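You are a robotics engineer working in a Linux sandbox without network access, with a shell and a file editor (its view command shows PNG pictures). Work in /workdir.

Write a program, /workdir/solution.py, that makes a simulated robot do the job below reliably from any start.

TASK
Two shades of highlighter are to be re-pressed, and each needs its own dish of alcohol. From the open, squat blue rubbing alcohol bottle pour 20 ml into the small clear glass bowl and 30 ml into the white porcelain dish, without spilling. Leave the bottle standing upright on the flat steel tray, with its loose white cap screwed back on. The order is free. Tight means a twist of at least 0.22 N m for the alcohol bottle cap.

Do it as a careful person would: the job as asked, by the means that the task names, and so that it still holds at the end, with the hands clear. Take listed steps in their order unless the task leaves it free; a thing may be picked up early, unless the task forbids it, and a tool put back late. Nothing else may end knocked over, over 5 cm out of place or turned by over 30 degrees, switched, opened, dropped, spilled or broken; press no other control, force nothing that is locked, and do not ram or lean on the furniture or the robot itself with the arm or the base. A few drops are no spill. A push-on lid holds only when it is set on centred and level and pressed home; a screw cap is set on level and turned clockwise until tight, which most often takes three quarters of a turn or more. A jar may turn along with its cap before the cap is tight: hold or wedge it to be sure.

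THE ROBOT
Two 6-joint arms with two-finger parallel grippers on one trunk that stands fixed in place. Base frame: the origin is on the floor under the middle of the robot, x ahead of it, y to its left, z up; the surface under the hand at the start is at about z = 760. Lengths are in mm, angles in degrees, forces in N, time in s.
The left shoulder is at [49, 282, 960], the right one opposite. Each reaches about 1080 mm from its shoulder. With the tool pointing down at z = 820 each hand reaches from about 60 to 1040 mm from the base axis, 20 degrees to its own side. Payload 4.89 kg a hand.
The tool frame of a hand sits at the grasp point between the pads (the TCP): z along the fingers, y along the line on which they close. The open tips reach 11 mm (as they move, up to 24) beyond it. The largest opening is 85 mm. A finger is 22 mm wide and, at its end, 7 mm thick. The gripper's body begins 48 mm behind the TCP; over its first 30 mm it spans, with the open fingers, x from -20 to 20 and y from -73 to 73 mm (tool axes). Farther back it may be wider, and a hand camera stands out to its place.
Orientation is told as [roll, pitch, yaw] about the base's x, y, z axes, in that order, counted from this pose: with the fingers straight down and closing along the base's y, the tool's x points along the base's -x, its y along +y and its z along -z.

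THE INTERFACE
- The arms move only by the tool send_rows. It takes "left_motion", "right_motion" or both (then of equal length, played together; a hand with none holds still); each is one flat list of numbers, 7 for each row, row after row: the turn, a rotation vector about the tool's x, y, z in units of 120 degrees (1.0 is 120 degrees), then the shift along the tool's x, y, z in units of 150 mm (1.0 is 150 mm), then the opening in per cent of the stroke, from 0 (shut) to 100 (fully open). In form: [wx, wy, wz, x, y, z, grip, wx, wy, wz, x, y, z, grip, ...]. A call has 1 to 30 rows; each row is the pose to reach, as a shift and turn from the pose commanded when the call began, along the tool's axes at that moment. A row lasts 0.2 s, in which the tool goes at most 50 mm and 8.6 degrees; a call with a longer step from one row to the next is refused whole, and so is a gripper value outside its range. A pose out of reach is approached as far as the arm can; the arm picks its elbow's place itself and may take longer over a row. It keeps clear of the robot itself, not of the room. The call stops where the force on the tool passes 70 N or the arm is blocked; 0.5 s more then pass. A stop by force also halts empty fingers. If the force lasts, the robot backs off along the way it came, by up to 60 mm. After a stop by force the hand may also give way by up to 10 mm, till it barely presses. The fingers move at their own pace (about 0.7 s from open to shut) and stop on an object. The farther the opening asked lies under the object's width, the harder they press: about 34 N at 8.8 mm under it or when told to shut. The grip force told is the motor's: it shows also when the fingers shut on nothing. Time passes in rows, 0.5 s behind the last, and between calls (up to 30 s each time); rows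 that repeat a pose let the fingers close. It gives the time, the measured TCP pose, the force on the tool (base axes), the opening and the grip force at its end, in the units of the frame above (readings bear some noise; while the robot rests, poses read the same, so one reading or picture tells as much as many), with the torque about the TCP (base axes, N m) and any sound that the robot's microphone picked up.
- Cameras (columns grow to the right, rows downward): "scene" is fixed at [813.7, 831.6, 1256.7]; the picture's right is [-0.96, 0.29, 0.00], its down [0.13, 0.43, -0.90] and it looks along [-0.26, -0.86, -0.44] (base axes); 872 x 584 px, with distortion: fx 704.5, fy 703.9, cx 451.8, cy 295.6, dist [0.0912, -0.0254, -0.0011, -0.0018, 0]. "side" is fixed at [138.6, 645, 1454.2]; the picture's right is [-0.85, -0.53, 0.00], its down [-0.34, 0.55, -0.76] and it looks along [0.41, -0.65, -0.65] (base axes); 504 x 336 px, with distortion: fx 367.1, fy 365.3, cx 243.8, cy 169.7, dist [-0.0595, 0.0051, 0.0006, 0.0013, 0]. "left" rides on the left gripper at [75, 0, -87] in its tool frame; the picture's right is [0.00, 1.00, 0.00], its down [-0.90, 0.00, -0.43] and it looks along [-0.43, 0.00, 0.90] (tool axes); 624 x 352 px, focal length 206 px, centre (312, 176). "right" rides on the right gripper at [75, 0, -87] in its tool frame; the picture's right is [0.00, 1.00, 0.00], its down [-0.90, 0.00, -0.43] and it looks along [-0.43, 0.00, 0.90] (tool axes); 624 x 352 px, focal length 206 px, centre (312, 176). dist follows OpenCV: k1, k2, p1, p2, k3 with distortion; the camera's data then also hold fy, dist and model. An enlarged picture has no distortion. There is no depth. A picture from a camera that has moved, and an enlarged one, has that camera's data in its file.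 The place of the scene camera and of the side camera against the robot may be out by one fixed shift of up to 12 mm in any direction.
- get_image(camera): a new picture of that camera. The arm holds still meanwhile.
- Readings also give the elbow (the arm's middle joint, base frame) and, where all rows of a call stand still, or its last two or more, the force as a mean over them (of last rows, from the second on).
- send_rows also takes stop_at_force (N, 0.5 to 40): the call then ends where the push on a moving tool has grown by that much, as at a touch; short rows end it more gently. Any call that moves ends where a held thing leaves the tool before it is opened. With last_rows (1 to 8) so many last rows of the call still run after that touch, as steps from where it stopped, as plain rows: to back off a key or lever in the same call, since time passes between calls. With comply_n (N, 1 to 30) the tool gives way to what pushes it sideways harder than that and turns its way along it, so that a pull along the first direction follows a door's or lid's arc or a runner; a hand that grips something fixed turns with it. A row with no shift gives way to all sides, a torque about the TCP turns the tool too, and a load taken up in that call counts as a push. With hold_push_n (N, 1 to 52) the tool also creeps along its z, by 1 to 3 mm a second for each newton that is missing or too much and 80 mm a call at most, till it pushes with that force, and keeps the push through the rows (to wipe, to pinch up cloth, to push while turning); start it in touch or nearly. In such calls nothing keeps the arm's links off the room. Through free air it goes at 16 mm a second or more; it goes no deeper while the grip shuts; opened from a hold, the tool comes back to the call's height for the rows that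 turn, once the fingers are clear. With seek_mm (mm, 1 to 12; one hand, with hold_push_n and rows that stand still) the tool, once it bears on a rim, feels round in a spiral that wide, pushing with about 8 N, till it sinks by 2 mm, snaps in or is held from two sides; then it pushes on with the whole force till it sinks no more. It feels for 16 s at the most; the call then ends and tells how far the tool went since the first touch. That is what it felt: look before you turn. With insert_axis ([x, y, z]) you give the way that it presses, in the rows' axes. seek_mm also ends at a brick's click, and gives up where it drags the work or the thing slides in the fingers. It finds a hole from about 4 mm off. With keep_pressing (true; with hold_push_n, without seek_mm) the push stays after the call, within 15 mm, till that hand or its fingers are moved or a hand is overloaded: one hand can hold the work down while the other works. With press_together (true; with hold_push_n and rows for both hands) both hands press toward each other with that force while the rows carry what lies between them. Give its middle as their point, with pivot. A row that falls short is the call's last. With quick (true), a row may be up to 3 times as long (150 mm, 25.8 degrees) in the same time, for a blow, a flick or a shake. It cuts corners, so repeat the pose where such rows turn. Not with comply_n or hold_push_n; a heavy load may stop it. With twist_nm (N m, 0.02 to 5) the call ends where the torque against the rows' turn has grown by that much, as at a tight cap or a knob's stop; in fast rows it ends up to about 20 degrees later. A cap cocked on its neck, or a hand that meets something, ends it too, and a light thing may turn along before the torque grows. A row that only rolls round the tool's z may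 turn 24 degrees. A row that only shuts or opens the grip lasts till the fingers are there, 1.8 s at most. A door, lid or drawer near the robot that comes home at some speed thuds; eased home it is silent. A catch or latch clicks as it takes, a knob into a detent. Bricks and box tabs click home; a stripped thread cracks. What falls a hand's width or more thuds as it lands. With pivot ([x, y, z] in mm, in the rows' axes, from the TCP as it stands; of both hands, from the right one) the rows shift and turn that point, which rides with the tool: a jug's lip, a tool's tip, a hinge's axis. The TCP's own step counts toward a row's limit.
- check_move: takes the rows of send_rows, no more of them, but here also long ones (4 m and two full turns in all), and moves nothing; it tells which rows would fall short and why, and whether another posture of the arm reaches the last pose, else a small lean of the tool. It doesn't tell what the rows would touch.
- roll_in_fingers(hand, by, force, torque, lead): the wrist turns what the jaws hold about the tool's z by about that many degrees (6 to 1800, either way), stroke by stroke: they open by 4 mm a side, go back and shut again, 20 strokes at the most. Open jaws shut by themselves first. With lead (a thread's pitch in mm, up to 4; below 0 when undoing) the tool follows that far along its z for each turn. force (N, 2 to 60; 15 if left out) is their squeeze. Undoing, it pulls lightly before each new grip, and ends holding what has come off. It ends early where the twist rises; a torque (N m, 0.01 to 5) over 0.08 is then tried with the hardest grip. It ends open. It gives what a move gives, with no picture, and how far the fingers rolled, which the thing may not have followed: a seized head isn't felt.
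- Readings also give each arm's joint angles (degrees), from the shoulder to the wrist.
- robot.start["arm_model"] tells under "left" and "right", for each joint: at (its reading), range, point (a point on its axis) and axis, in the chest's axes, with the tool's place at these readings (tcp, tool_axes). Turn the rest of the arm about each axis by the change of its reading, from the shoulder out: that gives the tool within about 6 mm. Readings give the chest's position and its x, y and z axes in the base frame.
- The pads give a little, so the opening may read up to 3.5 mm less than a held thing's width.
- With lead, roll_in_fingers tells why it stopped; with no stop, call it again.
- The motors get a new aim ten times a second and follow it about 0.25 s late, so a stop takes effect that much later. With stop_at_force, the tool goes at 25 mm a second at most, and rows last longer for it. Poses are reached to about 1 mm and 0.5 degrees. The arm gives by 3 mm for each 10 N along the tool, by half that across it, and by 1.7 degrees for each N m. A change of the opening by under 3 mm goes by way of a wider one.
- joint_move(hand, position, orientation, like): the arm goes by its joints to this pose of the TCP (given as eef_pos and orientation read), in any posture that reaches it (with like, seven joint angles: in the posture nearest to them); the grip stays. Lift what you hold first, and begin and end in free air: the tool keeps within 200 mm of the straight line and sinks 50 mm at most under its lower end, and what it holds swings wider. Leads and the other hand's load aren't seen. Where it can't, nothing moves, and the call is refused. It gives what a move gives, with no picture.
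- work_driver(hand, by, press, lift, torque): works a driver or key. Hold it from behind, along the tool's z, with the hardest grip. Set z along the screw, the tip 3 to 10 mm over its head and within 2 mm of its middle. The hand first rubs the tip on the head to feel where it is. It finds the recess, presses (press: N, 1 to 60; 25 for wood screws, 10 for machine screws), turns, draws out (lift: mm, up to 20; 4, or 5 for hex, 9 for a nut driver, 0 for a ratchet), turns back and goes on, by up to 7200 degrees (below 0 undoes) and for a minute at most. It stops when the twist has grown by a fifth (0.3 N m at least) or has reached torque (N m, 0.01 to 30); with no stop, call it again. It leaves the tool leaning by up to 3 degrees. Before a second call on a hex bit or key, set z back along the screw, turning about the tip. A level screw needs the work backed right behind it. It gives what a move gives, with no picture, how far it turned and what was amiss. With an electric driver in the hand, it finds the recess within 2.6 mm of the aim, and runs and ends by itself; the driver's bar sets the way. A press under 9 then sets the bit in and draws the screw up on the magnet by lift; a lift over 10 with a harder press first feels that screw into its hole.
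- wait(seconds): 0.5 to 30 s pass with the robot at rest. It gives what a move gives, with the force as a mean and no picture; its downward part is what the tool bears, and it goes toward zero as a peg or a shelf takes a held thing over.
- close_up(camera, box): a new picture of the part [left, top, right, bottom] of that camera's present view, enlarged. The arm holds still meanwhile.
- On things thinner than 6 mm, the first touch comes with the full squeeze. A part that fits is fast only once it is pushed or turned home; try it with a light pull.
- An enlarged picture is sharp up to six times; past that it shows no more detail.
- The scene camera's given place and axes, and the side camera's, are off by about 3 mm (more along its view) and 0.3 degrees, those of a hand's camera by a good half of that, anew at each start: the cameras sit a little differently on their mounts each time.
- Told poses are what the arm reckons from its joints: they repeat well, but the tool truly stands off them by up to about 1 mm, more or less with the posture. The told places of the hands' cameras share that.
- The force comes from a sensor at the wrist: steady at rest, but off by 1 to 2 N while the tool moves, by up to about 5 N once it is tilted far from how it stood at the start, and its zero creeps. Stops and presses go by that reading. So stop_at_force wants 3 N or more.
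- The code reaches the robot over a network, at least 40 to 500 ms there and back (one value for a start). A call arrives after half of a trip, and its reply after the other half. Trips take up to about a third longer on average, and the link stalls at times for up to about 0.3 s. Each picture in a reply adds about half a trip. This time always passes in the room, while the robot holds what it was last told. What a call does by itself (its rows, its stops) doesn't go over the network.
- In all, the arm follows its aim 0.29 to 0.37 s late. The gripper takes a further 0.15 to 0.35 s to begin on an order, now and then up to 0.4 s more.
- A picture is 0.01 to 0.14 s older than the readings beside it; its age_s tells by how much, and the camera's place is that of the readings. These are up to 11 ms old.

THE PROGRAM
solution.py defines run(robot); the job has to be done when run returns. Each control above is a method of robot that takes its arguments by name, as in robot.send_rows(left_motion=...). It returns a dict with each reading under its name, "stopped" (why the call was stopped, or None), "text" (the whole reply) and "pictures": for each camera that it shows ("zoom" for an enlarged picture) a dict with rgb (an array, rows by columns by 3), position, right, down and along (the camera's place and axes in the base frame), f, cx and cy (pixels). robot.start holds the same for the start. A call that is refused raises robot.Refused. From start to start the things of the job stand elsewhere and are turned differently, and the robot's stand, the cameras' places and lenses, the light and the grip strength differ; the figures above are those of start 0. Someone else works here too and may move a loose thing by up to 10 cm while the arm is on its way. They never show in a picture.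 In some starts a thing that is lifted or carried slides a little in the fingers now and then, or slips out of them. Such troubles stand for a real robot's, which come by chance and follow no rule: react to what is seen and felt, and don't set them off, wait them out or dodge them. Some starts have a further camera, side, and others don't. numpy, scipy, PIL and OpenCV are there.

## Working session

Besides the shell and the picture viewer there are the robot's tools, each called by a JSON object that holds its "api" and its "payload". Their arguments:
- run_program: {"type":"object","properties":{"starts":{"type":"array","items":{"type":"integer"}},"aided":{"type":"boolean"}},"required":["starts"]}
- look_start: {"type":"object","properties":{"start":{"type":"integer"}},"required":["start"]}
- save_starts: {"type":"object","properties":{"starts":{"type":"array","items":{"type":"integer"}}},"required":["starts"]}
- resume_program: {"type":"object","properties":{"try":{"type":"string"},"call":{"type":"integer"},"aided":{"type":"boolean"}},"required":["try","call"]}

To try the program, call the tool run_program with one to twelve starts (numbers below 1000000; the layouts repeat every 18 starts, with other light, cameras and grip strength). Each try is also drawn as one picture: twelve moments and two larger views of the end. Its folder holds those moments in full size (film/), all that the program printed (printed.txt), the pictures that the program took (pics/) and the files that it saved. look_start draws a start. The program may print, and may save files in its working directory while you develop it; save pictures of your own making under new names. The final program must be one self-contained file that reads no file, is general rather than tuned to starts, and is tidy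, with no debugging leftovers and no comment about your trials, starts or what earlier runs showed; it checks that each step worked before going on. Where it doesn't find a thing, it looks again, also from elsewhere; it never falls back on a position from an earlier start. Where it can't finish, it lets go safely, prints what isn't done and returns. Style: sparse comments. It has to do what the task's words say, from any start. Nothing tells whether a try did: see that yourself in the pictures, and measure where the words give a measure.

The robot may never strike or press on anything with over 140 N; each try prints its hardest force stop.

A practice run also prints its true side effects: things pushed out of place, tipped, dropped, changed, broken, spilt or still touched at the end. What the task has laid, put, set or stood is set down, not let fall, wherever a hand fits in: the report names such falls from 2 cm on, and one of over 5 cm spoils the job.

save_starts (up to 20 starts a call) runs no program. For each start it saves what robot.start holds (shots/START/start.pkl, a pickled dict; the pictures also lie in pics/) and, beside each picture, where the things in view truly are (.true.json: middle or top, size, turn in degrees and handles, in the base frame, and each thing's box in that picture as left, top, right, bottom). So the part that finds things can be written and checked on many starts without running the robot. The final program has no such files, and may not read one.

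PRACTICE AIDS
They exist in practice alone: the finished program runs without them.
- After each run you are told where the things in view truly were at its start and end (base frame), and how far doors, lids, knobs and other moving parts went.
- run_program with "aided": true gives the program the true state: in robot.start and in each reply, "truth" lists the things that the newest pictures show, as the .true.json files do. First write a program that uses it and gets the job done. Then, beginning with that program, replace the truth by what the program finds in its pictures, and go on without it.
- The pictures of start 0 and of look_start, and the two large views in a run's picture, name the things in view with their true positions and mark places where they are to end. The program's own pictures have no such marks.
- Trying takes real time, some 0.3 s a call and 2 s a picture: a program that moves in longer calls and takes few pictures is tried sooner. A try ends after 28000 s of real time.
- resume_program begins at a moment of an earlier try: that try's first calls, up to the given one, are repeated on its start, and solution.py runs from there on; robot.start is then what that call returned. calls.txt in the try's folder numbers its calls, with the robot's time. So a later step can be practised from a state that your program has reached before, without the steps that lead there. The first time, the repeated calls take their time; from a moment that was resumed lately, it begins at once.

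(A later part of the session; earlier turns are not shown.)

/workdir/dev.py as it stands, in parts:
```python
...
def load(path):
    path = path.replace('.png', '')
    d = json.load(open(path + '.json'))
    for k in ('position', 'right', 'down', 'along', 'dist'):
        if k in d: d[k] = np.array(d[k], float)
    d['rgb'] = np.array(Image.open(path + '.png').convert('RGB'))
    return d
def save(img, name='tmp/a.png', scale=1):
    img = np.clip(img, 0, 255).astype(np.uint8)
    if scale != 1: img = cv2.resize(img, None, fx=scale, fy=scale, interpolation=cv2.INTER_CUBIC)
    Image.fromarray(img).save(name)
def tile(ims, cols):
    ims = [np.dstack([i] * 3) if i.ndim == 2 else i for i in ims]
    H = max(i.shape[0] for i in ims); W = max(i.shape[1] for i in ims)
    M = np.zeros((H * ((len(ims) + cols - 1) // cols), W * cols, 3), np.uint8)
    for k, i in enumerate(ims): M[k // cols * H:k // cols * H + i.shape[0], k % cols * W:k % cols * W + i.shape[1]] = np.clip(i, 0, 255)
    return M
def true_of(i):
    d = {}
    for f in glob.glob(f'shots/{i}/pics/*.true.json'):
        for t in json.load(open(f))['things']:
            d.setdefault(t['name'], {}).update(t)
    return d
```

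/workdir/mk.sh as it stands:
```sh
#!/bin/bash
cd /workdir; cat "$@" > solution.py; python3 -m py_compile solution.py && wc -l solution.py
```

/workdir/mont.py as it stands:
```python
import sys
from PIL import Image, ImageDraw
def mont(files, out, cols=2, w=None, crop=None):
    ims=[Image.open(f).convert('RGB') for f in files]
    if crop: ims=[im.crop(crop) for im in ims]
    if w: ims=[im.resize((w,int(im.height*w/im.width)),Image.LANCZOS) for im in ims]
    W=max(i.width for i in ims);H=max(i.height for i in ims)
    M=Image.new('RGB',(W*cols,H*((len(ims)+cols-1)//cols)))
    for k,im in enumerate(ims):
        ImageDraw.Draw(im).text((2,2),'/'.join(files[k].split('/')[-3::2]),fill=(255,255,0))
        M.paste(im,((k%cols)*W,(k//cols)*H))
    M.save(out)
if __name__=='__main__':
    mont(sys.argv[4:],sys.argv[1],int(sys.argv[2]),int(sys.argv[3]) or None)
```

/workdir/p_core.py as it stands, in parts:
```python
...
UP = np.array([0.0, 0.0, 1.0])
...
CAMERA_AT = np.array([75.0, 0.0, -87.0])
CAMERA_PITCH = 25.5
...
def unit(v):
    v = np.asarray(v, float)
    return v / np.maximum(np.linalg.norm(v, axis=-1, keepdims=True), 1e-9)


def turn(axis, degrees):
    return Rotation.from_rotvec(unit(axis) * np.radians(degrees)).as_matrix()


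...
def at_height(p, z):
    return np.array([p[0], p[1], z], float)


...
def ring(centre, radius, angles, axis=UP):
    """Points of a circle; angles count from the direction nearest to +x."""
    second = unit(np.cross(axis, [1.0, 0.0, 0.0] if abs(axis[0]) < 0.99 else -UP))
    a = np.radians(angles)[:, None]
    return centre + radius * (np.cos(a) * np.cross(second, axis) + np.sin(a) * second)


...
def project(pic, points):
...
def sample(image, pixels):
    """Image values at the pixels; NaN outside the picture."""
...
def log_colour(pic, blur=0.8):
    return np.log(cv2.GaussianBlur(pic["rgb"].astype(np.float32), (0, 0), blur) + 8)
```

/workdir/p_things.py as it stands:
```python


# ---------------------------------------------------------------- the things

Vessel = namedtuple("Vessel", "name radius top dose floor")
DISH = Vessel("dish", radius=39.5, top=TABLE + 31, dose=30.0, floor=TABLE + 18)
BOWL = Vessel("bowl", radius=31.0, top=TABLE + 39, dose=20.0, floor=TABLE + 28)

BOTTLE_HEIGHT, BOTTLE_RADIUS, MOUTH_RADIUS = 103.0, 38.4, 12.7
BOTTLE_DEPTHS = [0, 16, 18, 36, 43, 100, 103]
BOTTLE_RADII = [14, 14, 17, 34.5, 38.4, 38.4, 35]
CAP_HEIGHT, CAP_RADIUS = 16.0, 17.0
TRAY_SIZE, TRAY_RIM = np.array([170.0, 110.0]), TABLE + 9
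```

```bash
cd /workdir && P=runs/010_start0/pics; python3 mont.py tmp/a.png 3 624 $P/034_zoom.png $P/049_zoom.png $P/050_left.png $P/038_zoom.png $P/043_zoom.png $P/045_zoom.png $P/055_zoom.png $P/068_zoom.png $P/070_left.png $P/059_zoom.png $P/063_zoom.png $P/065_zoom.png
```

```text
(no output)
```

View /workdir/tmp/a.png

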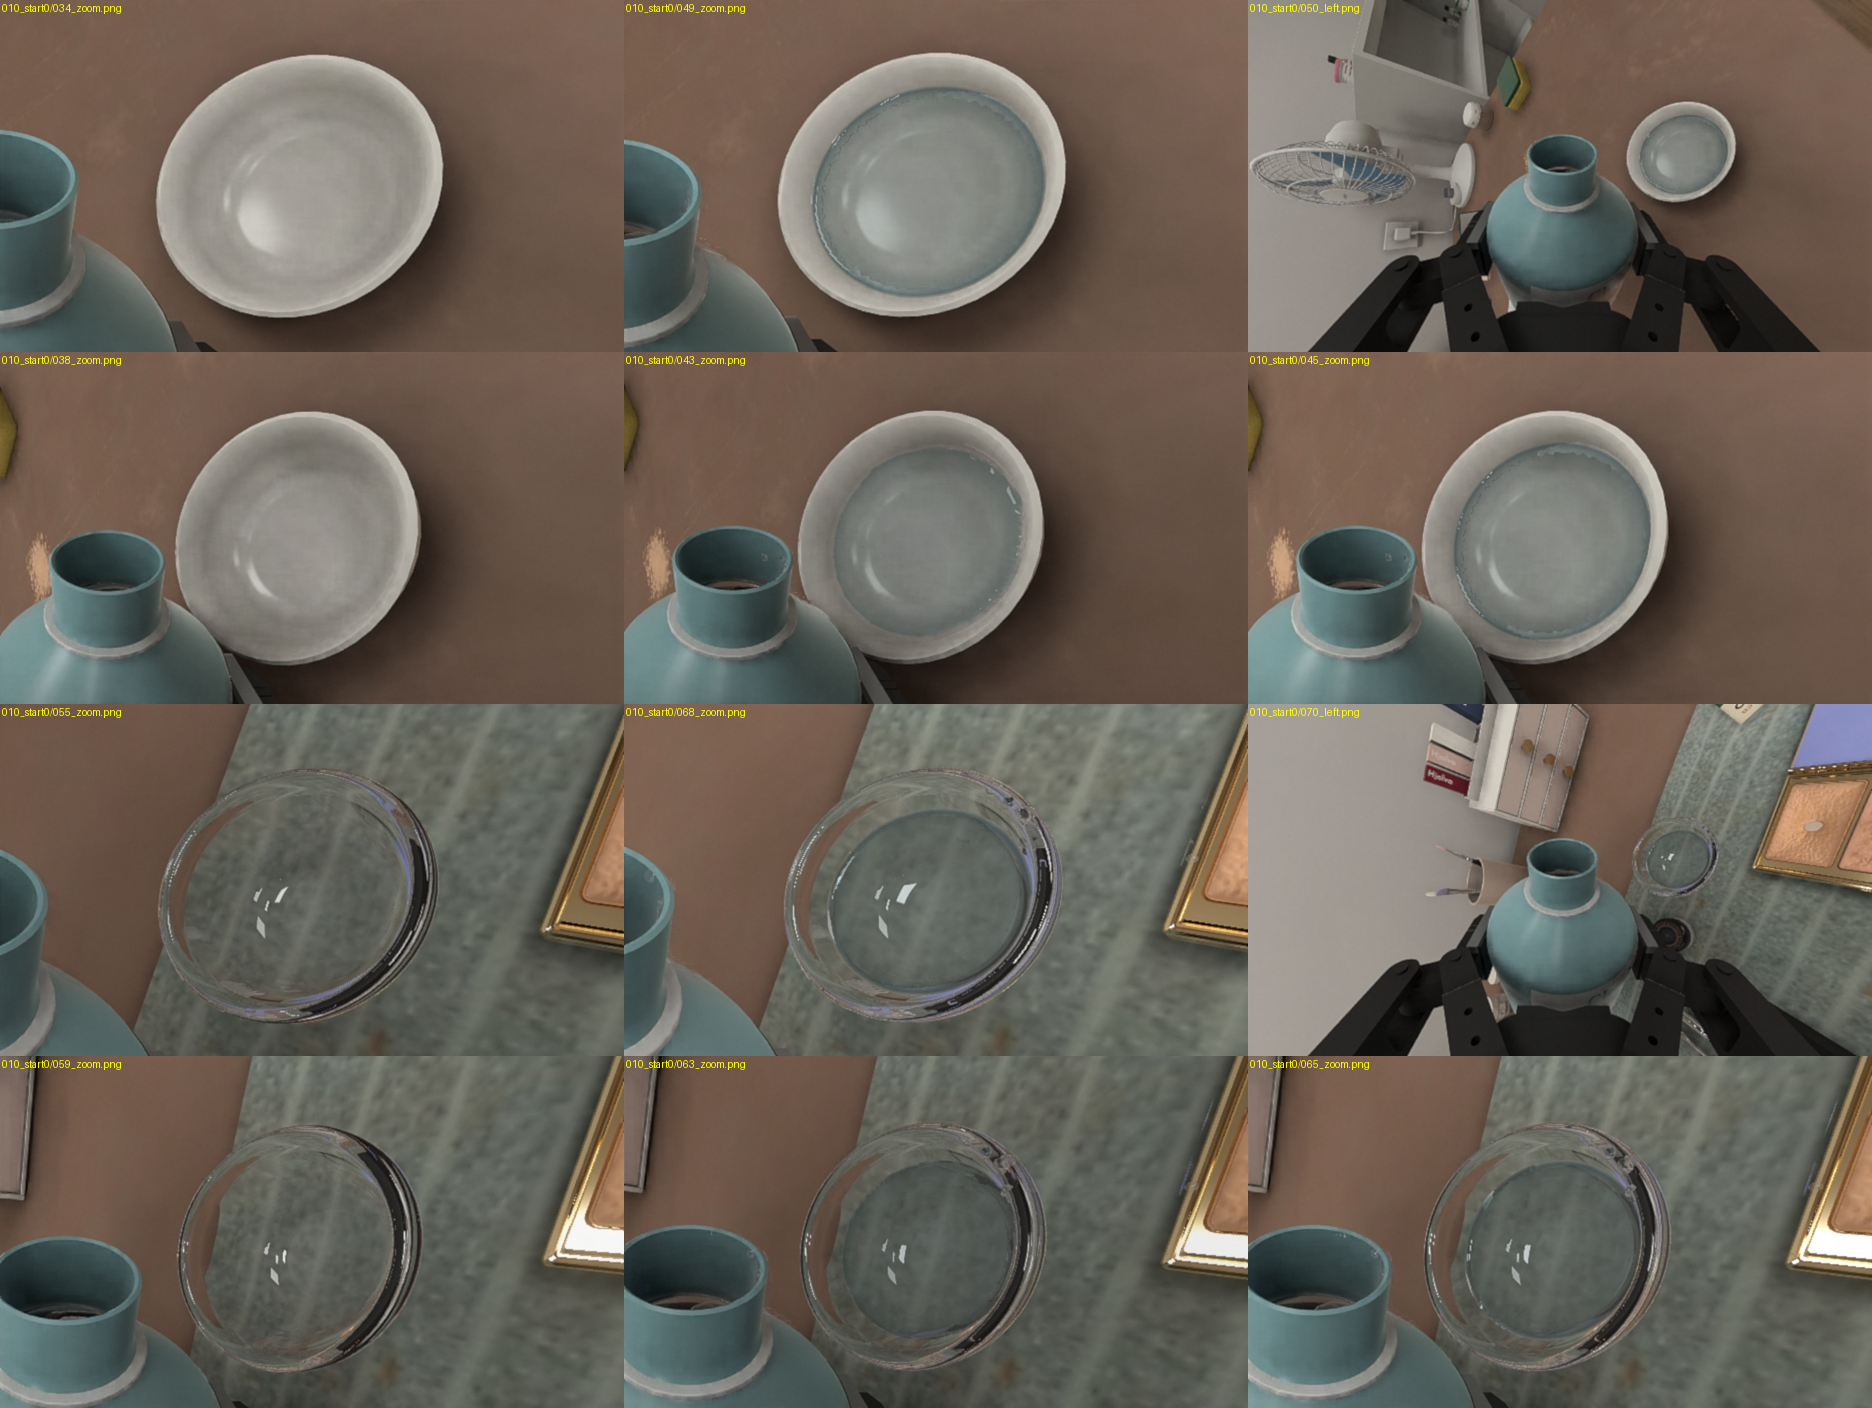

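```bash
cd /workdir && cat > tmp/t2.py <<'EOF'
import sys; sys.path.insert(0,'.')
from dev import *
exec(''.join(open(f).read() for f in ('p_core.py','p_things.py','p_plan.py')))
P='runs/010_start0/pics/'
def rect(pic,c,z,half=45,s=6):
    g=np.arange(-half*s,half*s)/s; X,Y=np.meshgrid(g,-g)
    return np.nan_to_num(sample(pic['rgb'],project(pic,np.stack([c[0]+X,c[1]+Y,0*X+z],-1))))
ims=[]
for names,c,z in ((('038','043','045'),(470,-202),778),(('059','063','065'),(895,199),780)):
    R=[rect(load(P+n+'_zoom'),c,z) for n in names]
    ims+=R[1:]+[128+600*(np.log(R[2]+8)-np.log(R[0]+8))]
save(tile(ims,3))
EOF
python3 tmp/t2.py
```

```text
(no output)
```

View /workdir/tmp/a.png

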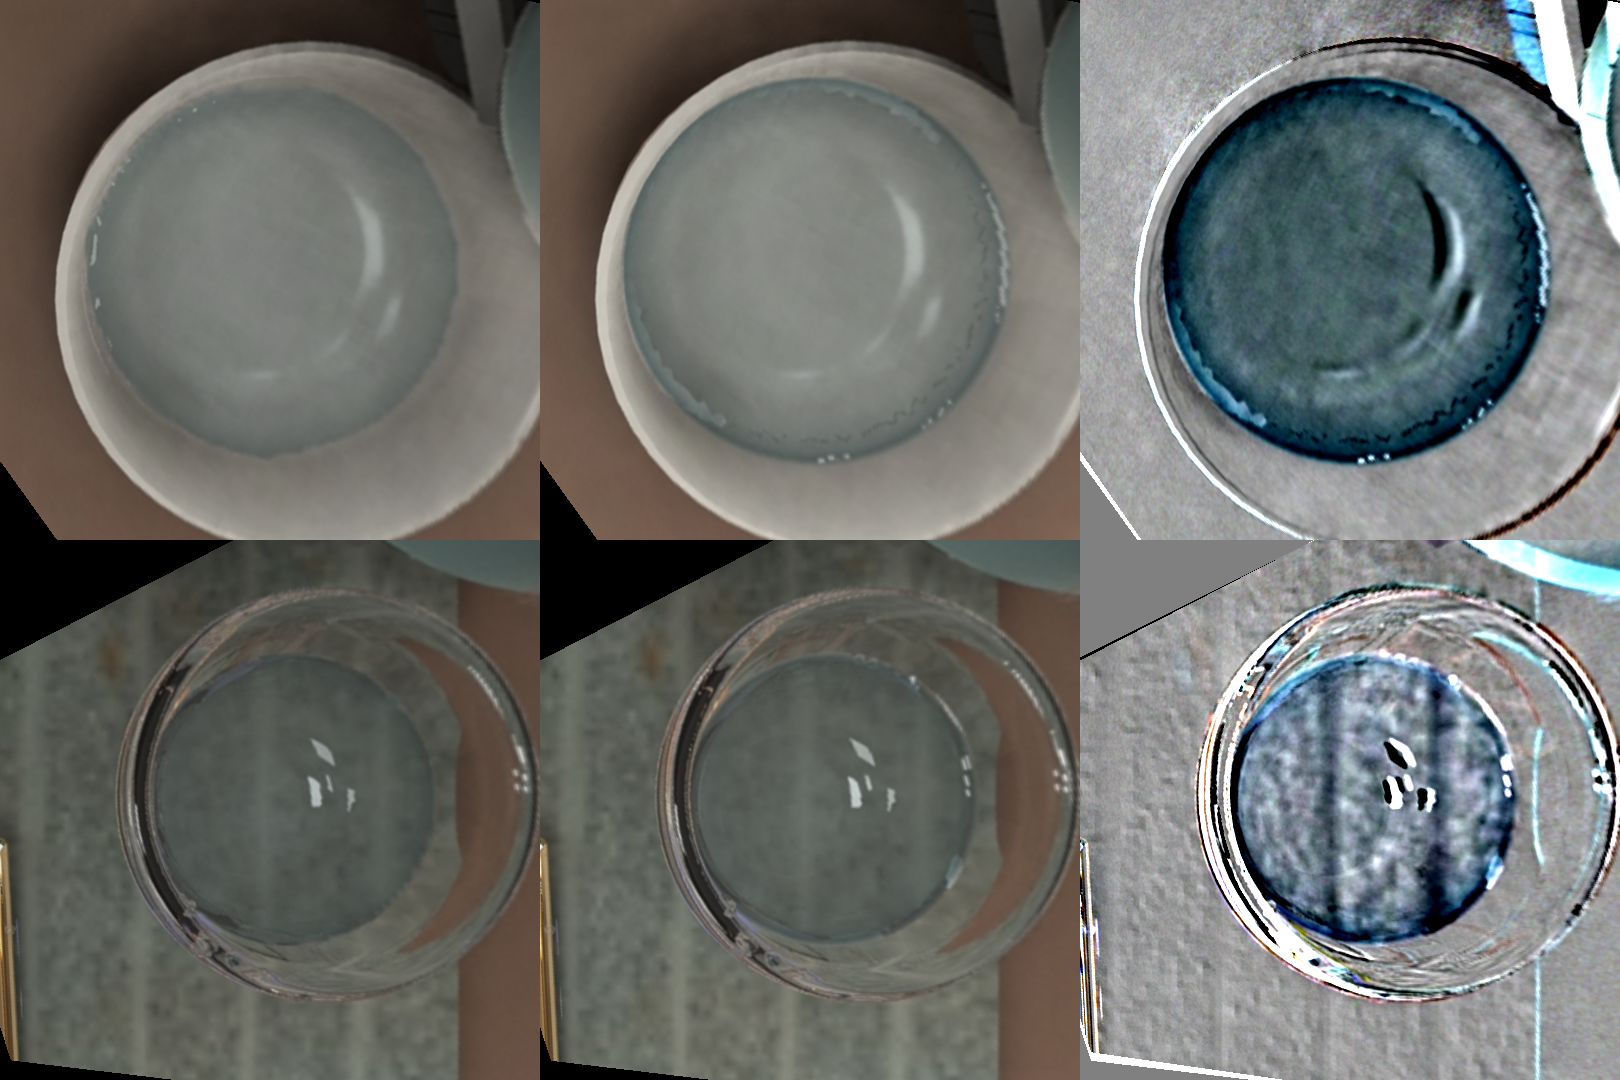

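```bash
cd /workdir
python3 tmp/t1.py 2>&1 | grep -v inf | cut -c1-200
```

```text
Hold(mouth=array([ 52.94,   0.  , -11.08]), axes=array([[ 0.26,  0.  ,  0.97],
       [ 0.  , -1.  ,  0.  ],
       [ 0.97,  0.  , -0.26]]))
0 l 11.4 {'grasp': (-28, 0, 0.3), 'dish': (-88, -60, 5.1), 'bowl': (-46, -60, 5.2), 'tray': (19, 0, 0.8)} [840, 848] 0.2s
0 r 14.7 {'grasp': (15, 0, 0.9), 'dish': (-19, -60, 5.6), 'bowl': (36, 90, 8.1), 'tray': (46, 0, 0.1)} [840, 868] 0.2s
1 l 14.3 {'grasp': (-11, 0, 0.3), 'dish': (-69, -80, 6.8), 'bowl': (-40, -70, 5.4), 'tray': (34, 0, 1.8)} [854, 850] 0.2s
1 r 16.1 {'grasp': (37, 0, 0.1), 'dish': (27, 60, 5.1), 'bowl': (32, 90, 10.7), 'tray': (53, 0, 0.2)} [840, 868] 0.2s
2 l 11.5 {'grasp': (-22, 0, 0.1), 'dish': (-83, -60, 5.3), 'bowl': (-41, -70, 5.4), 'tray': (32, 0, 0.7)} [840, 850] 0.2s
2 r 16.3 {'grasp': (34, 0, 0.1), 'dish': (-42, -60, 5.1), 'bowl': (32, 90, 10.5), 'tray': (49, 0, 0.6)} [840, 868] 0.2s
3 l 11.3 {'grasp': (-27, 0, 0.1), 'dish': (-83, -60, 5.1), 'bowl': (-41, -70, 5.4), 'tray': (11, 0, 0.7)} [840, 850] 0.2s
3 r 16.2 {'grasp': (11, 0, 0.3), 'dish': (-22, -60, 5.2), 'bowl': (32, 90, 10.6), 'tray': (44, 0, 0.1)} [840, 868] 0.2s
4 l 12.1 {'grasp': (-39, 0, 0.1), 'dish': (-89, -60, 5.2), 'bowl': (-52, -60, 5.3), 'tray': (10, 0, 1.6)} [840, 848] 0.2s
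4 r 13.1 {'grasp': (2, 0, 1.4), 'dish': (-28, -60, 5.6), 'bowl': (47, 70, 6.0), 'tray': (49, 0, 0.1)} [840, 850] 0.2s
5 l 13.9 {'grasp': (-23, 0, 1.0), 'dish': (-99, -60, 5.1), 'bowl': (-58, -60, 5.2), 'tray': (16, 0, 2.6)} [840, 848] 0.2s
5 r 13.2 {'grasp': (23, 0, 1.0), 'dish': (-9, 60, 6.9), 'bowl': (64, 60, 5.2), 'tray': (54, 0, 0.1)} [840, 848] 0.2s
6 l 13.1 {'grasp': (-21, 0, 0.8), 'dish': (-94, -60, 5.1), 'bowl': (-57, -60, 5.2), 'tray': (29, 0, 2.0)} [840, 848] 0.2s
6 r 13.2 {'grasp': (21, 0, 0.8), 'dish': (-2, 60, 6.9), 'bowl': (54, 70, 5.4), 'tray': (53, 0, 0.1)} [840, 850] 0.2s
7 l 12.8 {'grasp': (-7, 0, 0.5), 'dish': (-89, -60, 5.1), 'bowl': (-54, -60, 5.2), 'tray': (-49, 0, 2.0)} [840, 848] 0.2s
7 r 11.3 {'grasp': (40, 0, 0.1), 'dish': (-26, -60, 5.6), 'bowl': (57, 70, 5.4), 'tray': (58, 0, 0.2)} [840, 850] 0.2s
8 l 13.7 {'grasp': (-36, 0, 0.1), 'dish': (-56, -90, 8.0), 'bowl': (-50, -70, 5.4), 'tray': (-14, 0, 0.3)} [862, 850] 0.2s
8 r 10.7 {'grasp': (15, 0, 0.1), 'dish': (-50, -60, 5.2), 'bowl': (50, 70, 5.4), 'tray': (38, 0, 0.1)} [840, 850] 0.2s
9 l 12.5 {'grasp': (-49, 0, 0.1), 'dish': (-90, -70, 6.2), 'bowl': (-58, -60, 5.2), 'tray': (-22, 0, 1.1)} [847, 848] 0.2s
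9 r 14.4 {'grasp': (-22, 0, 1.4), 'dish': (-47, 60, 6.9), 'bowl': (64, 60, 5.2), 'tray': (23, 0, 0.9)} [840, 848] 0.2s
10 r 11.0 {'grasp': (17, 0, 0.1), 'dish': (22, 60, 5.2), 'bowl': (53, 70, 5.5), 'tray': (50, 0, 0.2)} [840, 850] 0.2s
11 l 11.0 {'grasp': (-19, 0, 0.2), 'dish': (-70, -60, 5.1), 'bowl': (-38, -70, 5.3), 'tray': (5, 0, 0.3)} [840, 850] 0.2s
12 l 14.2 {'grasp': (-16, 0, 0.1), 'dish': (-73, -70, 6.6), 'bowl': (-53, -60, 5.3), 'tray': (22, 0, 2.2)} [847, 848] 0.2s
12 r 11.3 {'grasp': (37, 0, 0.1), 'dish': (-46, -60, 5.2), 'bowl': (47, 70, 6.0), 'tray': (53, 0, 0.1)} [840, 850] 0.2s
13 l 14.0 {'grasp': (-53, 0, 0.1), 'dish': (-73, -80, 6.8), 'bowl': (-60, -60, 5.3), 'tray': (1, 0, 1.9)} [854, 848] 0.2s
13 r 12.8 {'grasp': (-23, 0, 2.2), 'dish': (-48, -60, 5.2), 'bowl': (60, 60, 5.3), 'tray': (51, 0, 0.1)} [840, 848] 0.2s
14 l 13.2 {'grasp': (-34, 0, 0.1), 'dish': (-83, -60, 5.4), 'bowl': (-24, -90, 7.6), 'tray': (-24, 0, 0.1)} [840, 868] 0.2s
14 r 12.9 {'grasp': (16, 0, 0.1), 'dish': (35, 60, 5.1), 'bowl': (24, 90, 7.6), 'tray': (32, 0, 0.1)} [840, 868] 0.2s
15 l 11.8 {'grasp': (-31, 0, 0.1), 'dish': (-92, -60, 5.5), 'bowl': (-43, -70, 5.4), 'tray': (31, 0, 0.7)} [840, 850] 0.2s
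15 r 14.5 {'grasp': (0, 0, 0.7), 'dish': (-44, -60, 5.6), 'bowl': (30, 90, 7.6), 'tray': (49, 0, 0.5)} [840, 868] 0.2s
16 l 12.4 {'grasp': (-28, 0, 0.1), 'dish': (-76, -70, 6.2), 'bowl': (-41, -70, 5.4), 'tray': (25, 0, 0.7)} [847, 850] 0.2s
16 r 16.8 {'grasp': (30, 0, 0.1), 'dish': (30, 60, 5.1), 'bowl': (32, 90, 10.5), 'tray': (57, 0, 1.1)} [840, 868] 0.2s
17 l 14.6 {'grasp': (-23, 0, 0.8), 'dish': (-78, -80, 6.8), 'bowl': (-55, -60, 5.1), 'tray': (35, 0, 1.9)} [854, 848] 0.2s
17 r 12.1 {'grasp': (21, 0, 1.0), 'dish': (-52, -60, 5.6), 'bowl': (67, 60, 5.3), 'tray': (53, 0, 0.2)} [840, 848] 0.2s
```

```bash
cd /workdir && cat > tmp/t3.py <<'EOF'
import sys; sys.path.insert(0,'.')
from dev import *
ims=[]
for i,h in ((0,'left'),(1,'left'),(2,'right'),(5,'right')):
    p=pickle.load(open(f'shots/{i}/start.pkl','rb'))['pictures'][h]
    print(p['f'],p['cx'],p['cy'])
    a=p['rgb'][185:305,170:454].astype(float); ims.append(cv2.resize(255*(a/255)**0.6,None,fx=3,fy=3,interpolation=cv2.INTER_CUBIC))
save(tile(ims,2))
print([(round(pickle.load(open(f'shots/{i}/start.pkl','rb'))['pictures']['left']['f']),pickle.load(open(f'shots/{i}/start.pkl','rb'))['pictures']['left']['rgb'].shape[:2], pickle.load(open(f'shots/{i}/start.pkl','rb'))['left_gripper_width']) for i in range(18)])
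for i in range(18):
    s=pickle.load(open(f'shots/{i}/start.pkl','rb'))
    from scipy.spatial.transform import Rotation
    p=s['pictures']['left']; r=Rotation.from_euler('xyz',s['left_orientation'],degrees=True).as_matrix()@np.diag([-1,1,-1])
    print(i, r.T@(np.array(p['position'])-s['left_eef_pos']), r.T@p['along'], s['left_eef_pos'], s['right_eef_pos'], s['left_orientation'])
EOF
python3 tmp/t3.py
```

```text
205.6 312.0 176.0
205.6 312.0 176.0
205.6 312.0 176.0
205.6 312.0 176.0
[(206, (352, 624), 85.2), (206, (352, 624), 85.2), (206, (352, 624), 85.1), (206, (352, 624), 85.2), (206, (352, 624), 85.2), (206, (352, 624), 85.2), (206, (352, 624), 85.2), (206, (352, 624), 85.3), (206, (352, 624), 85.3), (206, (352, 624), 85.2), (206, (352, 624), 85.3), (206, (352, 624), 85.1), (206, (352, 624), 85.2), (206, (352, 624), 85.1), (206, (352, 624), 85.2), (206, (352, 624), 85.3), (206, (352, 624), 85.1), (206, (352, 624), 85.2)]
0 [ 75.7  -0.4 -86.4] [-0.43 -0.    0.9 ] [502.3, 248.7, 1143.7] [619.8, -202.3, 1101.1] [0.0, 0.0, 0.0]
1 [ 74.8   0.9 -86.8] [-0.43  0.    0.9 ] [501.5, 250.5, 1130.6] [543.2, -137.4, 1117.9] [0.0, 0.0, 0.0]
2 [ 75.2    1.02 -86.3 ] [-0.43  0.    0.9 ] [683.3, 291.1, 1061.7] [544.6, -132.0, 1060.5] [-0.1, 0.0, -0.1]
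3 [ 74.35  -0.35 -86.53] [-0.43  0.    0.9 ] [593.5, 293.1, 1120.8] [520.5, -207.3, 1144.7] [-0.1, -0.1, 0.0]
4 [ 75.5  -0.4 -86.5] [-0.43  0.    0.9 ] [620.9, 182.2, 1041.0] [490.4, -271.5, 1146.2] [0.0, 0.0, 0.0]
5 [ 74.9  -0.6 -86.5] [-0.43 -0.    0.9 ] [594.6, 181.5, 1097.3] [561.4, -218.3, 1148.9] [0.0, 0.0, 0.0]
6 [ 75.9  -0.5 -86.5] [-0.43  0.    0.9 ] [570.1, 314.7, 1121.7] [497.1, -257.9, 1121.4] [0.0, 0.0, 0.0]
7 [ 74.9   0.9 -86.5] [-0.43  0.    0.9 ] [489.3, 273.3, 1136.2] [550.2, -104.6, 1061.6] [0.0, 0.0, 0.0]
8 [ 75.55   0.47 -86.77] [-0.43 -0.    0.9 ] [586.0, 98.2, 1043.3] [623.1, -446.3, 1098.7] [0.0, 0.1, -0.1]
9 [ 76.1   -0.13 -86.5 ] [-0.43 -0.    0.9 ] [559.9, 26.6, 1048.4] [474.0, -502.4, 1052.5] [0.0, 0.0, -0.1]
10 [ 75.7   -0.15 -86.5 ] [-0.43 -0.    0.9 ] [610.4, 252.0, 1143.0] [550.5, -359.4, 1109.0] [0.1, 0.0, 0.0]
11 [ 75.3  -0.8 -86.5] [-0.43 -0.    0.9 ] [627.3, 359.8, 1120.9] [546.7, -123.9, 1067.1] [0.0, 0.0, 0.0]
12 [ 74.75   0.52 -86.47] [-0.43  0.    0.9 ] [516.2, 217.3, 1085.4] [536.8, -160.9, 1050.3] [-0.1, 0.1, -0.1]
13 [ 75.5   0.6 -86.6] [-0.43 -0.    0.9 ] [560.6, 3.7, 1060.8] [475.5, -511.4, 1072.3] [0.0, 0.0, 0.0]
14 [ 75.9    1.02 -86.4 ] [-0.43 -0.    0.9 ] [554.1, 86.6, 1076.9] [474.5, -298.0, 1136.7] [0.1, 0.0, 0.2]
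15 [ 75.   -0.5 -86.8] [-0.43 -0.    0.9 ] [538.0, 158.0, 1092.3] [630.9, -363.8, 1124.0] [0.0, 0.0, 0.0]
16 [ 74.65   0.76 -86.47] [-0.43 -0.    0.9 ] [578.0, 327.7, 1105.9] [664.3, -185.1, 1049.5] [0.0, 0.1, 0.2]
17 [ 75.45  -1.05 -86.53] [-0.43 -0.    0.9 ] [536.6, 160.5, 1050.2] [501.1, -251.4, 1143.7] [-0.1, -0.1, 0.0]
```

View /workdir/tmp/a.png

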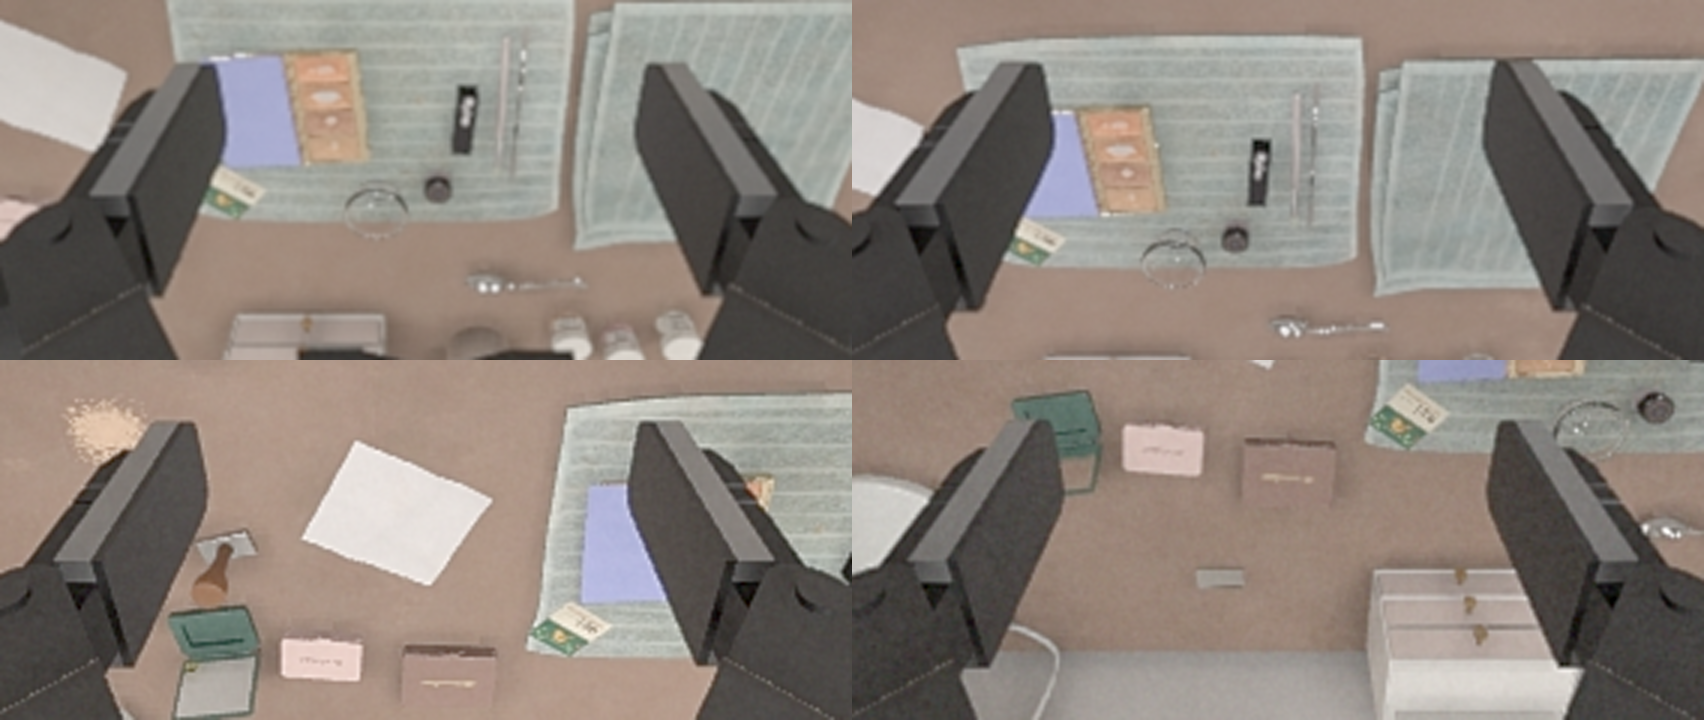

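```bash
cd /workdir && cat > p_fit.py <<'EOF'


def brightness(pic, blur=0.8):
    return log_colour(pic, blur).mean(2)


def normals_of(pixels):
    """Outward normals of a closed convex curve."""
    along = unit(np.roll(pixels, -1, 0) - np.roll(pixels, 1, 0))
    normals = along[:, ::-1] * [1, -1]
    return normals * np.sign((normals * (pixels - pixels.mean(0))).sum())


def circle_outline(pic, centre, radius, axis=UP):
    pixels = project(pic, ring(centre, radius, np.arange(0, 360, 3), axis))
    return pixels, normals_of(pixels)


def hull_outline(pic, points):
    normals = ring(np.zeros(3), 1, np.arange(0, 360, 3))[:, :2]
    pixels = project(pic, points)
    return pixels[(pixels @ normals.T).argmax(0)], normals


def falls(feature, pixels, normals, reach):
    """How steeply the feature falls outward, at offsets along each normal."""
    offsets = np.arange(-reach, reach + 0.25, 0.5)
    strips = sample(feature, pixels[:, None] + offsets[:, None] * normals[:, None])
    return offsets, np.nan_to_num(-np.gradient(strips, 0.5, axis=1))


def fit_outline(feature, outline, guess, reaches, least=0.02, prior=0.0, either=False):
    """Moves outline(params) onto the edges. Returns the params and the share of points that fit."""
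    params = guess = np.array(guess, float)
    for reach in reaches:
        pixels, normals = outline(params)
        offsets, fall = falls(feature, pixels, normals, reach)
        fall = np.abs(fall) if either else fall
        rows, at = np.arange(len(fall)), fall[:, 1:-1].argmax(1) + 1
        before, peak, after = fall[rows, at - 1], fall[rows, at], fall[rows, at + 1]
        nudge = np.clip(0.25 * (after - before) / np.maximum(2 * peak - before - after, 1e-9), -0.5, 0.5)
        edges = pixels + (offsets[at] + nudge)[:, None] * normals
        seen = peak > least
        if seen.sum() < 10:
            return params, 0.0

        def misses(q):
            return np.append(((outline(q)[0] - edges) * normals).sum(1)[seen], prior * (q - guess))

        for loss in ("soft_l1", "cauchy"):
            params = least_squares(misses, params, loss=loss, f_scale=max(reach / 8, 0.4), max_nfev=12,
                                   diff_step=None, x_scale=1.0).x
    return params, (np.abs(misses(params)[:seen.sum()]) < max(reach / 3, 1)).sum() / len(seen)
EOF
cat > tmp/t4.py <<'EOF'
import sys; sys.path.insert(0,'.')
from dev import *
exec(''.join(open(f).read() for f in ('p_core.py','p_things.py','p_plan.py','p_fit.py')))
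for e in pickle.load(open('runs/009_start0/log.pkl','rb'))[::2]:
    p,r=e['pose']; q=e['pic']; print(e['arm'], r.T@(q['position']-p), np.degrees(r.T@q['along']-turn([0,1,0],-25.5)[:,2]), q['f'],q['cx'],q['cy'])
pics=[pickle.load(open(f'shots/{i}/start.pkl','rb'))['pictures'][h] for i in range(18) for h in ('left','right')]
def cam(pic,off):
    lens=turn([0,1,0],-CAMERA_PITCH)
    return dict(pic,position=CAMERA_AT+off,right=lens[:,1],down=-lens[:,0],along=lens[:,2])
def back(pic,px,axis,val):
    d=pic['along']+(px[0]+.5-pic['cx'])/pic['f']*pic['right']+(px[1]+.5-pic['cy'])/pic['f']*pic['down']
    return pic['position']+d*(val-pic['position'][axis])/d[axis]
c=cam(pics[0],np.zeros(3))
for px in ((502,62),(487,110),(540,205),(577,300)):
    pass
# vertices read from start 2 right (bottom-left tile), right finger
V=[((665,423),0),((638,423),0),((629,480),1),((634,520),1),((697,664),1)]
for (u,v),k in V:
    px=(170+(u+.5)/3-.5,185+(v-360+.5)/3-.5); print(px, back(c,px,1,42.6), back(c,px,0,11))
EOF
python3 tmp/t4.py
```

```text
left [ 75.7   -0.15 -86.5 ] [-0.05 -0.11 -0.02] 205.6 312.0 176.0
left [ 75.5   0.  -85.9] [-0.02 -0.01 -0.  ] 205.6 312.0 176.0
left [ 74.39   0.72 -87.67] [ 0.   -0.02  0.  ] 205.6 312.0 176.0
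left [ 74.41   0.64 -87.96] [ 0.01 -0.01  0.  ] 952.1 314.3 296.4
left [ 74.16   0.91 -87.74] [-0.02 -0.01 -0.01] 964.5 309.7 305.0
left [ 75.39   1.21 -86.93] [ 0.03 -0.02  0.01] 476.1 9.8 238.5
left [ 75.04   1.19 -87.63] [0.07 0.   0.03] 560.9 -20.9 262.0
right [ 75.47  -0.64 -86.87] [-0.04 -0.03 -0.02] 994.4 314.4 171.2
right [ 75.69  -0.58 -86.87] [-0.04  0.   -0.02] 555.3 313.4 81.5
left [ 74.13   0.59 -87.54] [-0.01  0.01 -0.  ] 205.6 312.0 176.0
(391.33333333333337, 205.66666666666666) [13.24 42.6   5.09] [11.   44.14  8.43]
(382.33333333333337, 205.66666666666666) [ 5.39 42.6  16.79] [11.   39.17  8.43]
(379.33333333333337, 224.66666666666666) [-8.46 42.6  16.25] [11.   32.67 -7.82]
(381.0, 238.0) [-13.83  42.6   10.25] [ 11.    30.69 -16.93]
(402.0, 286.0) [-13.61  42.6  -22.04] [ 11.    30.77 -40.08]
```

```bash
cd /workdir && cat > tmp/t4.py <<'EOF'
import sys; sys.path.insert(0,'.')
from dev import *
exec(''.join(open(f).read() for f in ('p_core.py','p_things.py','p_plan.py','p_fit.py')))
pics=[pickle.load(open(f'shots/{i}/start.pkl','rb'))['pictures'][h] for i in range(18) for h in ('left','right')]
lens=turn([0,1,0],-CAMERA_PITCH)
def cam(pic,off): return dict(pic,position=CAMERA_AT+off,right=lens[:,1],down=-lens[:,0],along=lens[:,2])
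E=np.array([[(10,43.5,10),(10,48,10)],[(6,42.6,12),(-6,42.6,12)],[(-11,42.6,3),(-11,42.6,-21)]],float)
def outline_of(pic,E):
    def outline(off):
        c=cam(pic,off); px=[];nm=[]
        for side in (1,-1):
            for a,b in E:
                q=project(c,np.linspace(a,b,12)*[1,side,1]); t=unit(q[-1]-q[0]); n=t[::-1]*[1,-1]
                n=n*np.sign(n@(q[0]-project(c,np.array([0,47.*side,-8]))))
                px.append(q); nm.append(np.tile(n,(12,1)))
        return np.concatenate(px),np.concatenate(nm)
    return outline
for it in range(4):
    R=[];res=[];ims=[]
    for pic in pics:
        f=-np.sqrt(cv2.GaussianBlur(pic['rgb'].astype(np.float32),(0,0),.6).mean(2))/8
        o=outline_of(pic,E); q,s=fit_outline(f,o,np.zeros(3),(7,3,2),least=0.02); R.append([*q,s])
        px,n=o(q); offs,fall=falls(f,px,n,2); w=np.maximum(fall-fall.max(1,keepdims=True)*.5,0); res.append(np.median(((w*offs).sum(1)/(w.sum(1)+1e-9)).reshape(6,12),1))
    R=np.array(R); res=np.array(res); print('mean',R.mean(0),'std',R.std(0),'min',R[:,3].min(),'res',res.mean(0),res.std(0))
    m=R.mean(0)[:3]
    # move the edges so that the mean offset and residuals vanish
    c0=cam(pic,m); c1=cam(pic,np.zeros(3)); n=o(m)[1][::12]
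    for k in range(3):
        ax=2 if k==1 else 0
        for j in (0,1):
            tgt=project(c0,E[k,j])@n[k]+(res.mean(0)[k]+res.mean(0)[k+3])/2
            tgt=(tgt+ (project(c0,E[k,j]*[1,-1,1])@n[k+3]+(res.mean(0)[k]+res.mean(0)[k+3])/2 - project(c1,E[k,j]*[1,-1,1])@n[k+3] + project(c1,E[k,j])@n[k]))/2
            d=np.eye(3)[ax]; E[k,j]+=d*brentq(lambda t: project(c1,E[k,j]+d*t)@n[k]-tgt,-12,12)
    print(E.round(1).tolist())
print(R.round(1).T)
EOF
python3 tmp/t4.py
```

```text
mean [-0.28  0.08  1.19  0.98] std [1.3  1.1  1.82 0.04] min 0.8611111111111112 res [-0.09  0.07 -0.09 -0.03  0.11 -0.14] [0.35 0.09 0.08 0.23 0.09 0.11]
[[[9.4, 43.5, 10.0], [9.4, 48.0, 10.0]], [[6.0, 42.6, 10.9], [-6.0, 42.6, 10.9]], [[-10.6, 42.6, 3.0], [-10.6, 42.6, -21.0]]]
mean [0.03 0.08 0.04 0.98] std [1.29 1.1  1.82 0.03] min 0.875 res [-0.11  0.   -0.01 -0.08  0.05 -0.06] [0.35 0.11 0.09 0.2  0.09 0.11]
[[[9.3, 43.5, 10.0], [9.3, 48.0, 10.0]], [[6.0, 42.6, 10.9], [-6.0, 42.6, 10.9]], [[-10.6, 42.6, 3.0], [-10.6, 42.6, -21.0]]]
mean [-0.01  0.08 -0.01  0.98] std [1.29 1.1  1.82 0.03] min 0.875 res [-0.05 -0.03  0.04 -0.02  0.02 -0.02] [0.35 0.11 0.09 0.19 0.09 0.1 ]
[[[9.3, 43.5, 10.0], [9.3, 48.0, 10.0]], [[6.0, 42.6, 10.9], [-6.0, 42.6, 10.9]], [[-10.6, 42.6, 3.0], [-10.6, 42.6, -21.0]]]
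mean [-0.02  0.08 -0.01  0.98] std [1.29 1.1  1.82 0.03] min 0.875 res [-0.04 -0.03  0.04 -0.01  0.02 -0.01] [0.35 0.11 0.08 0.19 0.1  0.1 ]
[[[9.3, 43.5, 10.0], [9.3, 48.0, 10.0]], [[6.0, 42.6, 10.9], [-6.0, 42.6, 10.9]], [[-10.6, 42.6, 3.0], [-10.6, 42.6, -21.0]]]
[[ 2.4  2.  -1.1  1.1  0.4  0.2 -0.3  1.2 -0.6  3.6 -1.1 -0.6  1.9  0.5 -1.3  1.6  0.1 -1.8 -0.5 -0.2  1.6  0.1 -1.7 -0.1 -1.5  0.2 -0.9 -1.1  0.8 -0.1 -1.5 -0.2 -1.7 -0.6 -1.8  0.2]
 [-1.   2.9  1.9  0.1  1.1  1.6 -0.5 -1.4 -1.4 -0.7 -0.2  0.5 -0.1  0.7  0.   0.5 -2.3  1.4  1.  -0.7  0.4 -1.7 -0.7 -0.4 -1.1 -0.6  0.2 -0.3 -1.1  1.3 -0.   0.8  1.2 -0.2  0.9  0.7]
 [-4.6 -0.   0.2  0.3 -0.  -1.9 -0.4 -1.7 -0.1 -0.1 -0.1 -1.  -3.9 -0.5  1.1 -0.1  1.7 -0.3  0.5  2.2 -2.5  0.4  1.6 -1.7  2.6 -1.7 -2.1  1.7  0.3  3.1  0.7 -1.7  2.8  2.9 -0.6  2.6]
 [ 1.   1.   0.9  1.   1.   1.   1.   1.   1.   1.   1.   0.9  0.9  1.   1.   1.   1.   1.   1.   1.   1.   1.   0.9  1.   1.   1.   0.9  0.9  1.   1.   1.   1.   1.   1.   1.   1. ]]
```

```bash
cd /workdir && cat > tmp/t5.py <<'EOF'
import sys; sys.path.insert(0,'.')
from dev import *
exec(''.join(open(f).read() for f in ('p_core.py','p_things.py','p_plan.py','p_fit.py')))
rows=[]
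for i in range(18):
    s=pickle.load(open(f'shots/{i}/start.pkl','rb')); T=true_of(i); g=lambda n: np.array(T[n].get('centre',T[n].get('top')))
    for h in ('left','right','scene'):
        pic=s['pictures'][h]; L=log_colour(pic)
        def col(pts):
            v=sample(L,project(pic,pts)); v=np.nanmedian(v.reshape(-1,3),0) if np.isfinite(v).any() else np.full(3,np.nan); return [v[0]-v[1],v[1]-v[2],v[1]]
        X,Y=np.meshgrid(np.arange(380,700,10),np.arange(-400,400,10))
        A=np.arange(0,360,20)
        bowl=g('small glass bowl')
        rows.append([*col(np.stack([X,Y,0*X+760],-1)),*col(ring(at_height(g('rubbing alcohol bottle'),832),25,A)),*col(ring(at_height(g('porcelain mixing dish'),780),15,A)),*col(ring(at_height(g('drying tray'),761),30,A)),*col(ring(at_height(bowl,763)-[170,-90,0],25,A))])
R=np.array(rows)
for k,n in enumerate(('table','bottle','dish','tray','towel')):
    print(n, np.nanpercentile(R[:,3*k:3*k+3],[3,50,97],axis=0).T.round(2).tolist(), 'rel', np.nanpercentile(R[:,3*k:3*k+3]-R[:,:3],[3,50,97],axis=0).T.round(2).tolist())
EOF
python3 tmp/t5.py 2>&1 | grep -v Warn
```

```text
table [[0.14, 0.18, 0.23], [0.1, 0.14, 0.18], [4.43, 4.68, 4.86]] rel [[0.0, 0.0, 0.0], [0.0, 0.0, 0.0], [0.0, 0.0, 0.0]]
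bottle [[-0.27, -0.21, -0.16], [-0.05, -0.01, 0.03], [4.69, 4.97, 5.18]] rel [[-0.44, -0.41, -0.35], [-0.17, -0.15, -0.13], [0.18, 0.28, 0.36]]
dish [[-0.05, 0.02, 0.11], [-0.0, 0.04, 0.12], [4.59, 5.18, 5.41]] rel [[-0.19, -0.18, -0.07], [-0.13, -0.11, -0.02], [-0.09, 0.53, 0.61]]
tray [[-0.05, 0.0, 0.07], [-0.01, 0.01, 0.06], [4.76, 5.17, 5.57]] rel [[-0.22, -0.19, -0.12], [-0.16, -0.13, -0.08], [0.13, 0.51, 0.93]]
towel [[-0.11, -0.05, -0.0], [0.03, 0.07, 0.09], [4.69, 4.99, 5.16]] rel [[-0.25, -0.24, -0.21], [-0.1, -0.08, -0.06], [0.14, 0.31, 0.4]]
```

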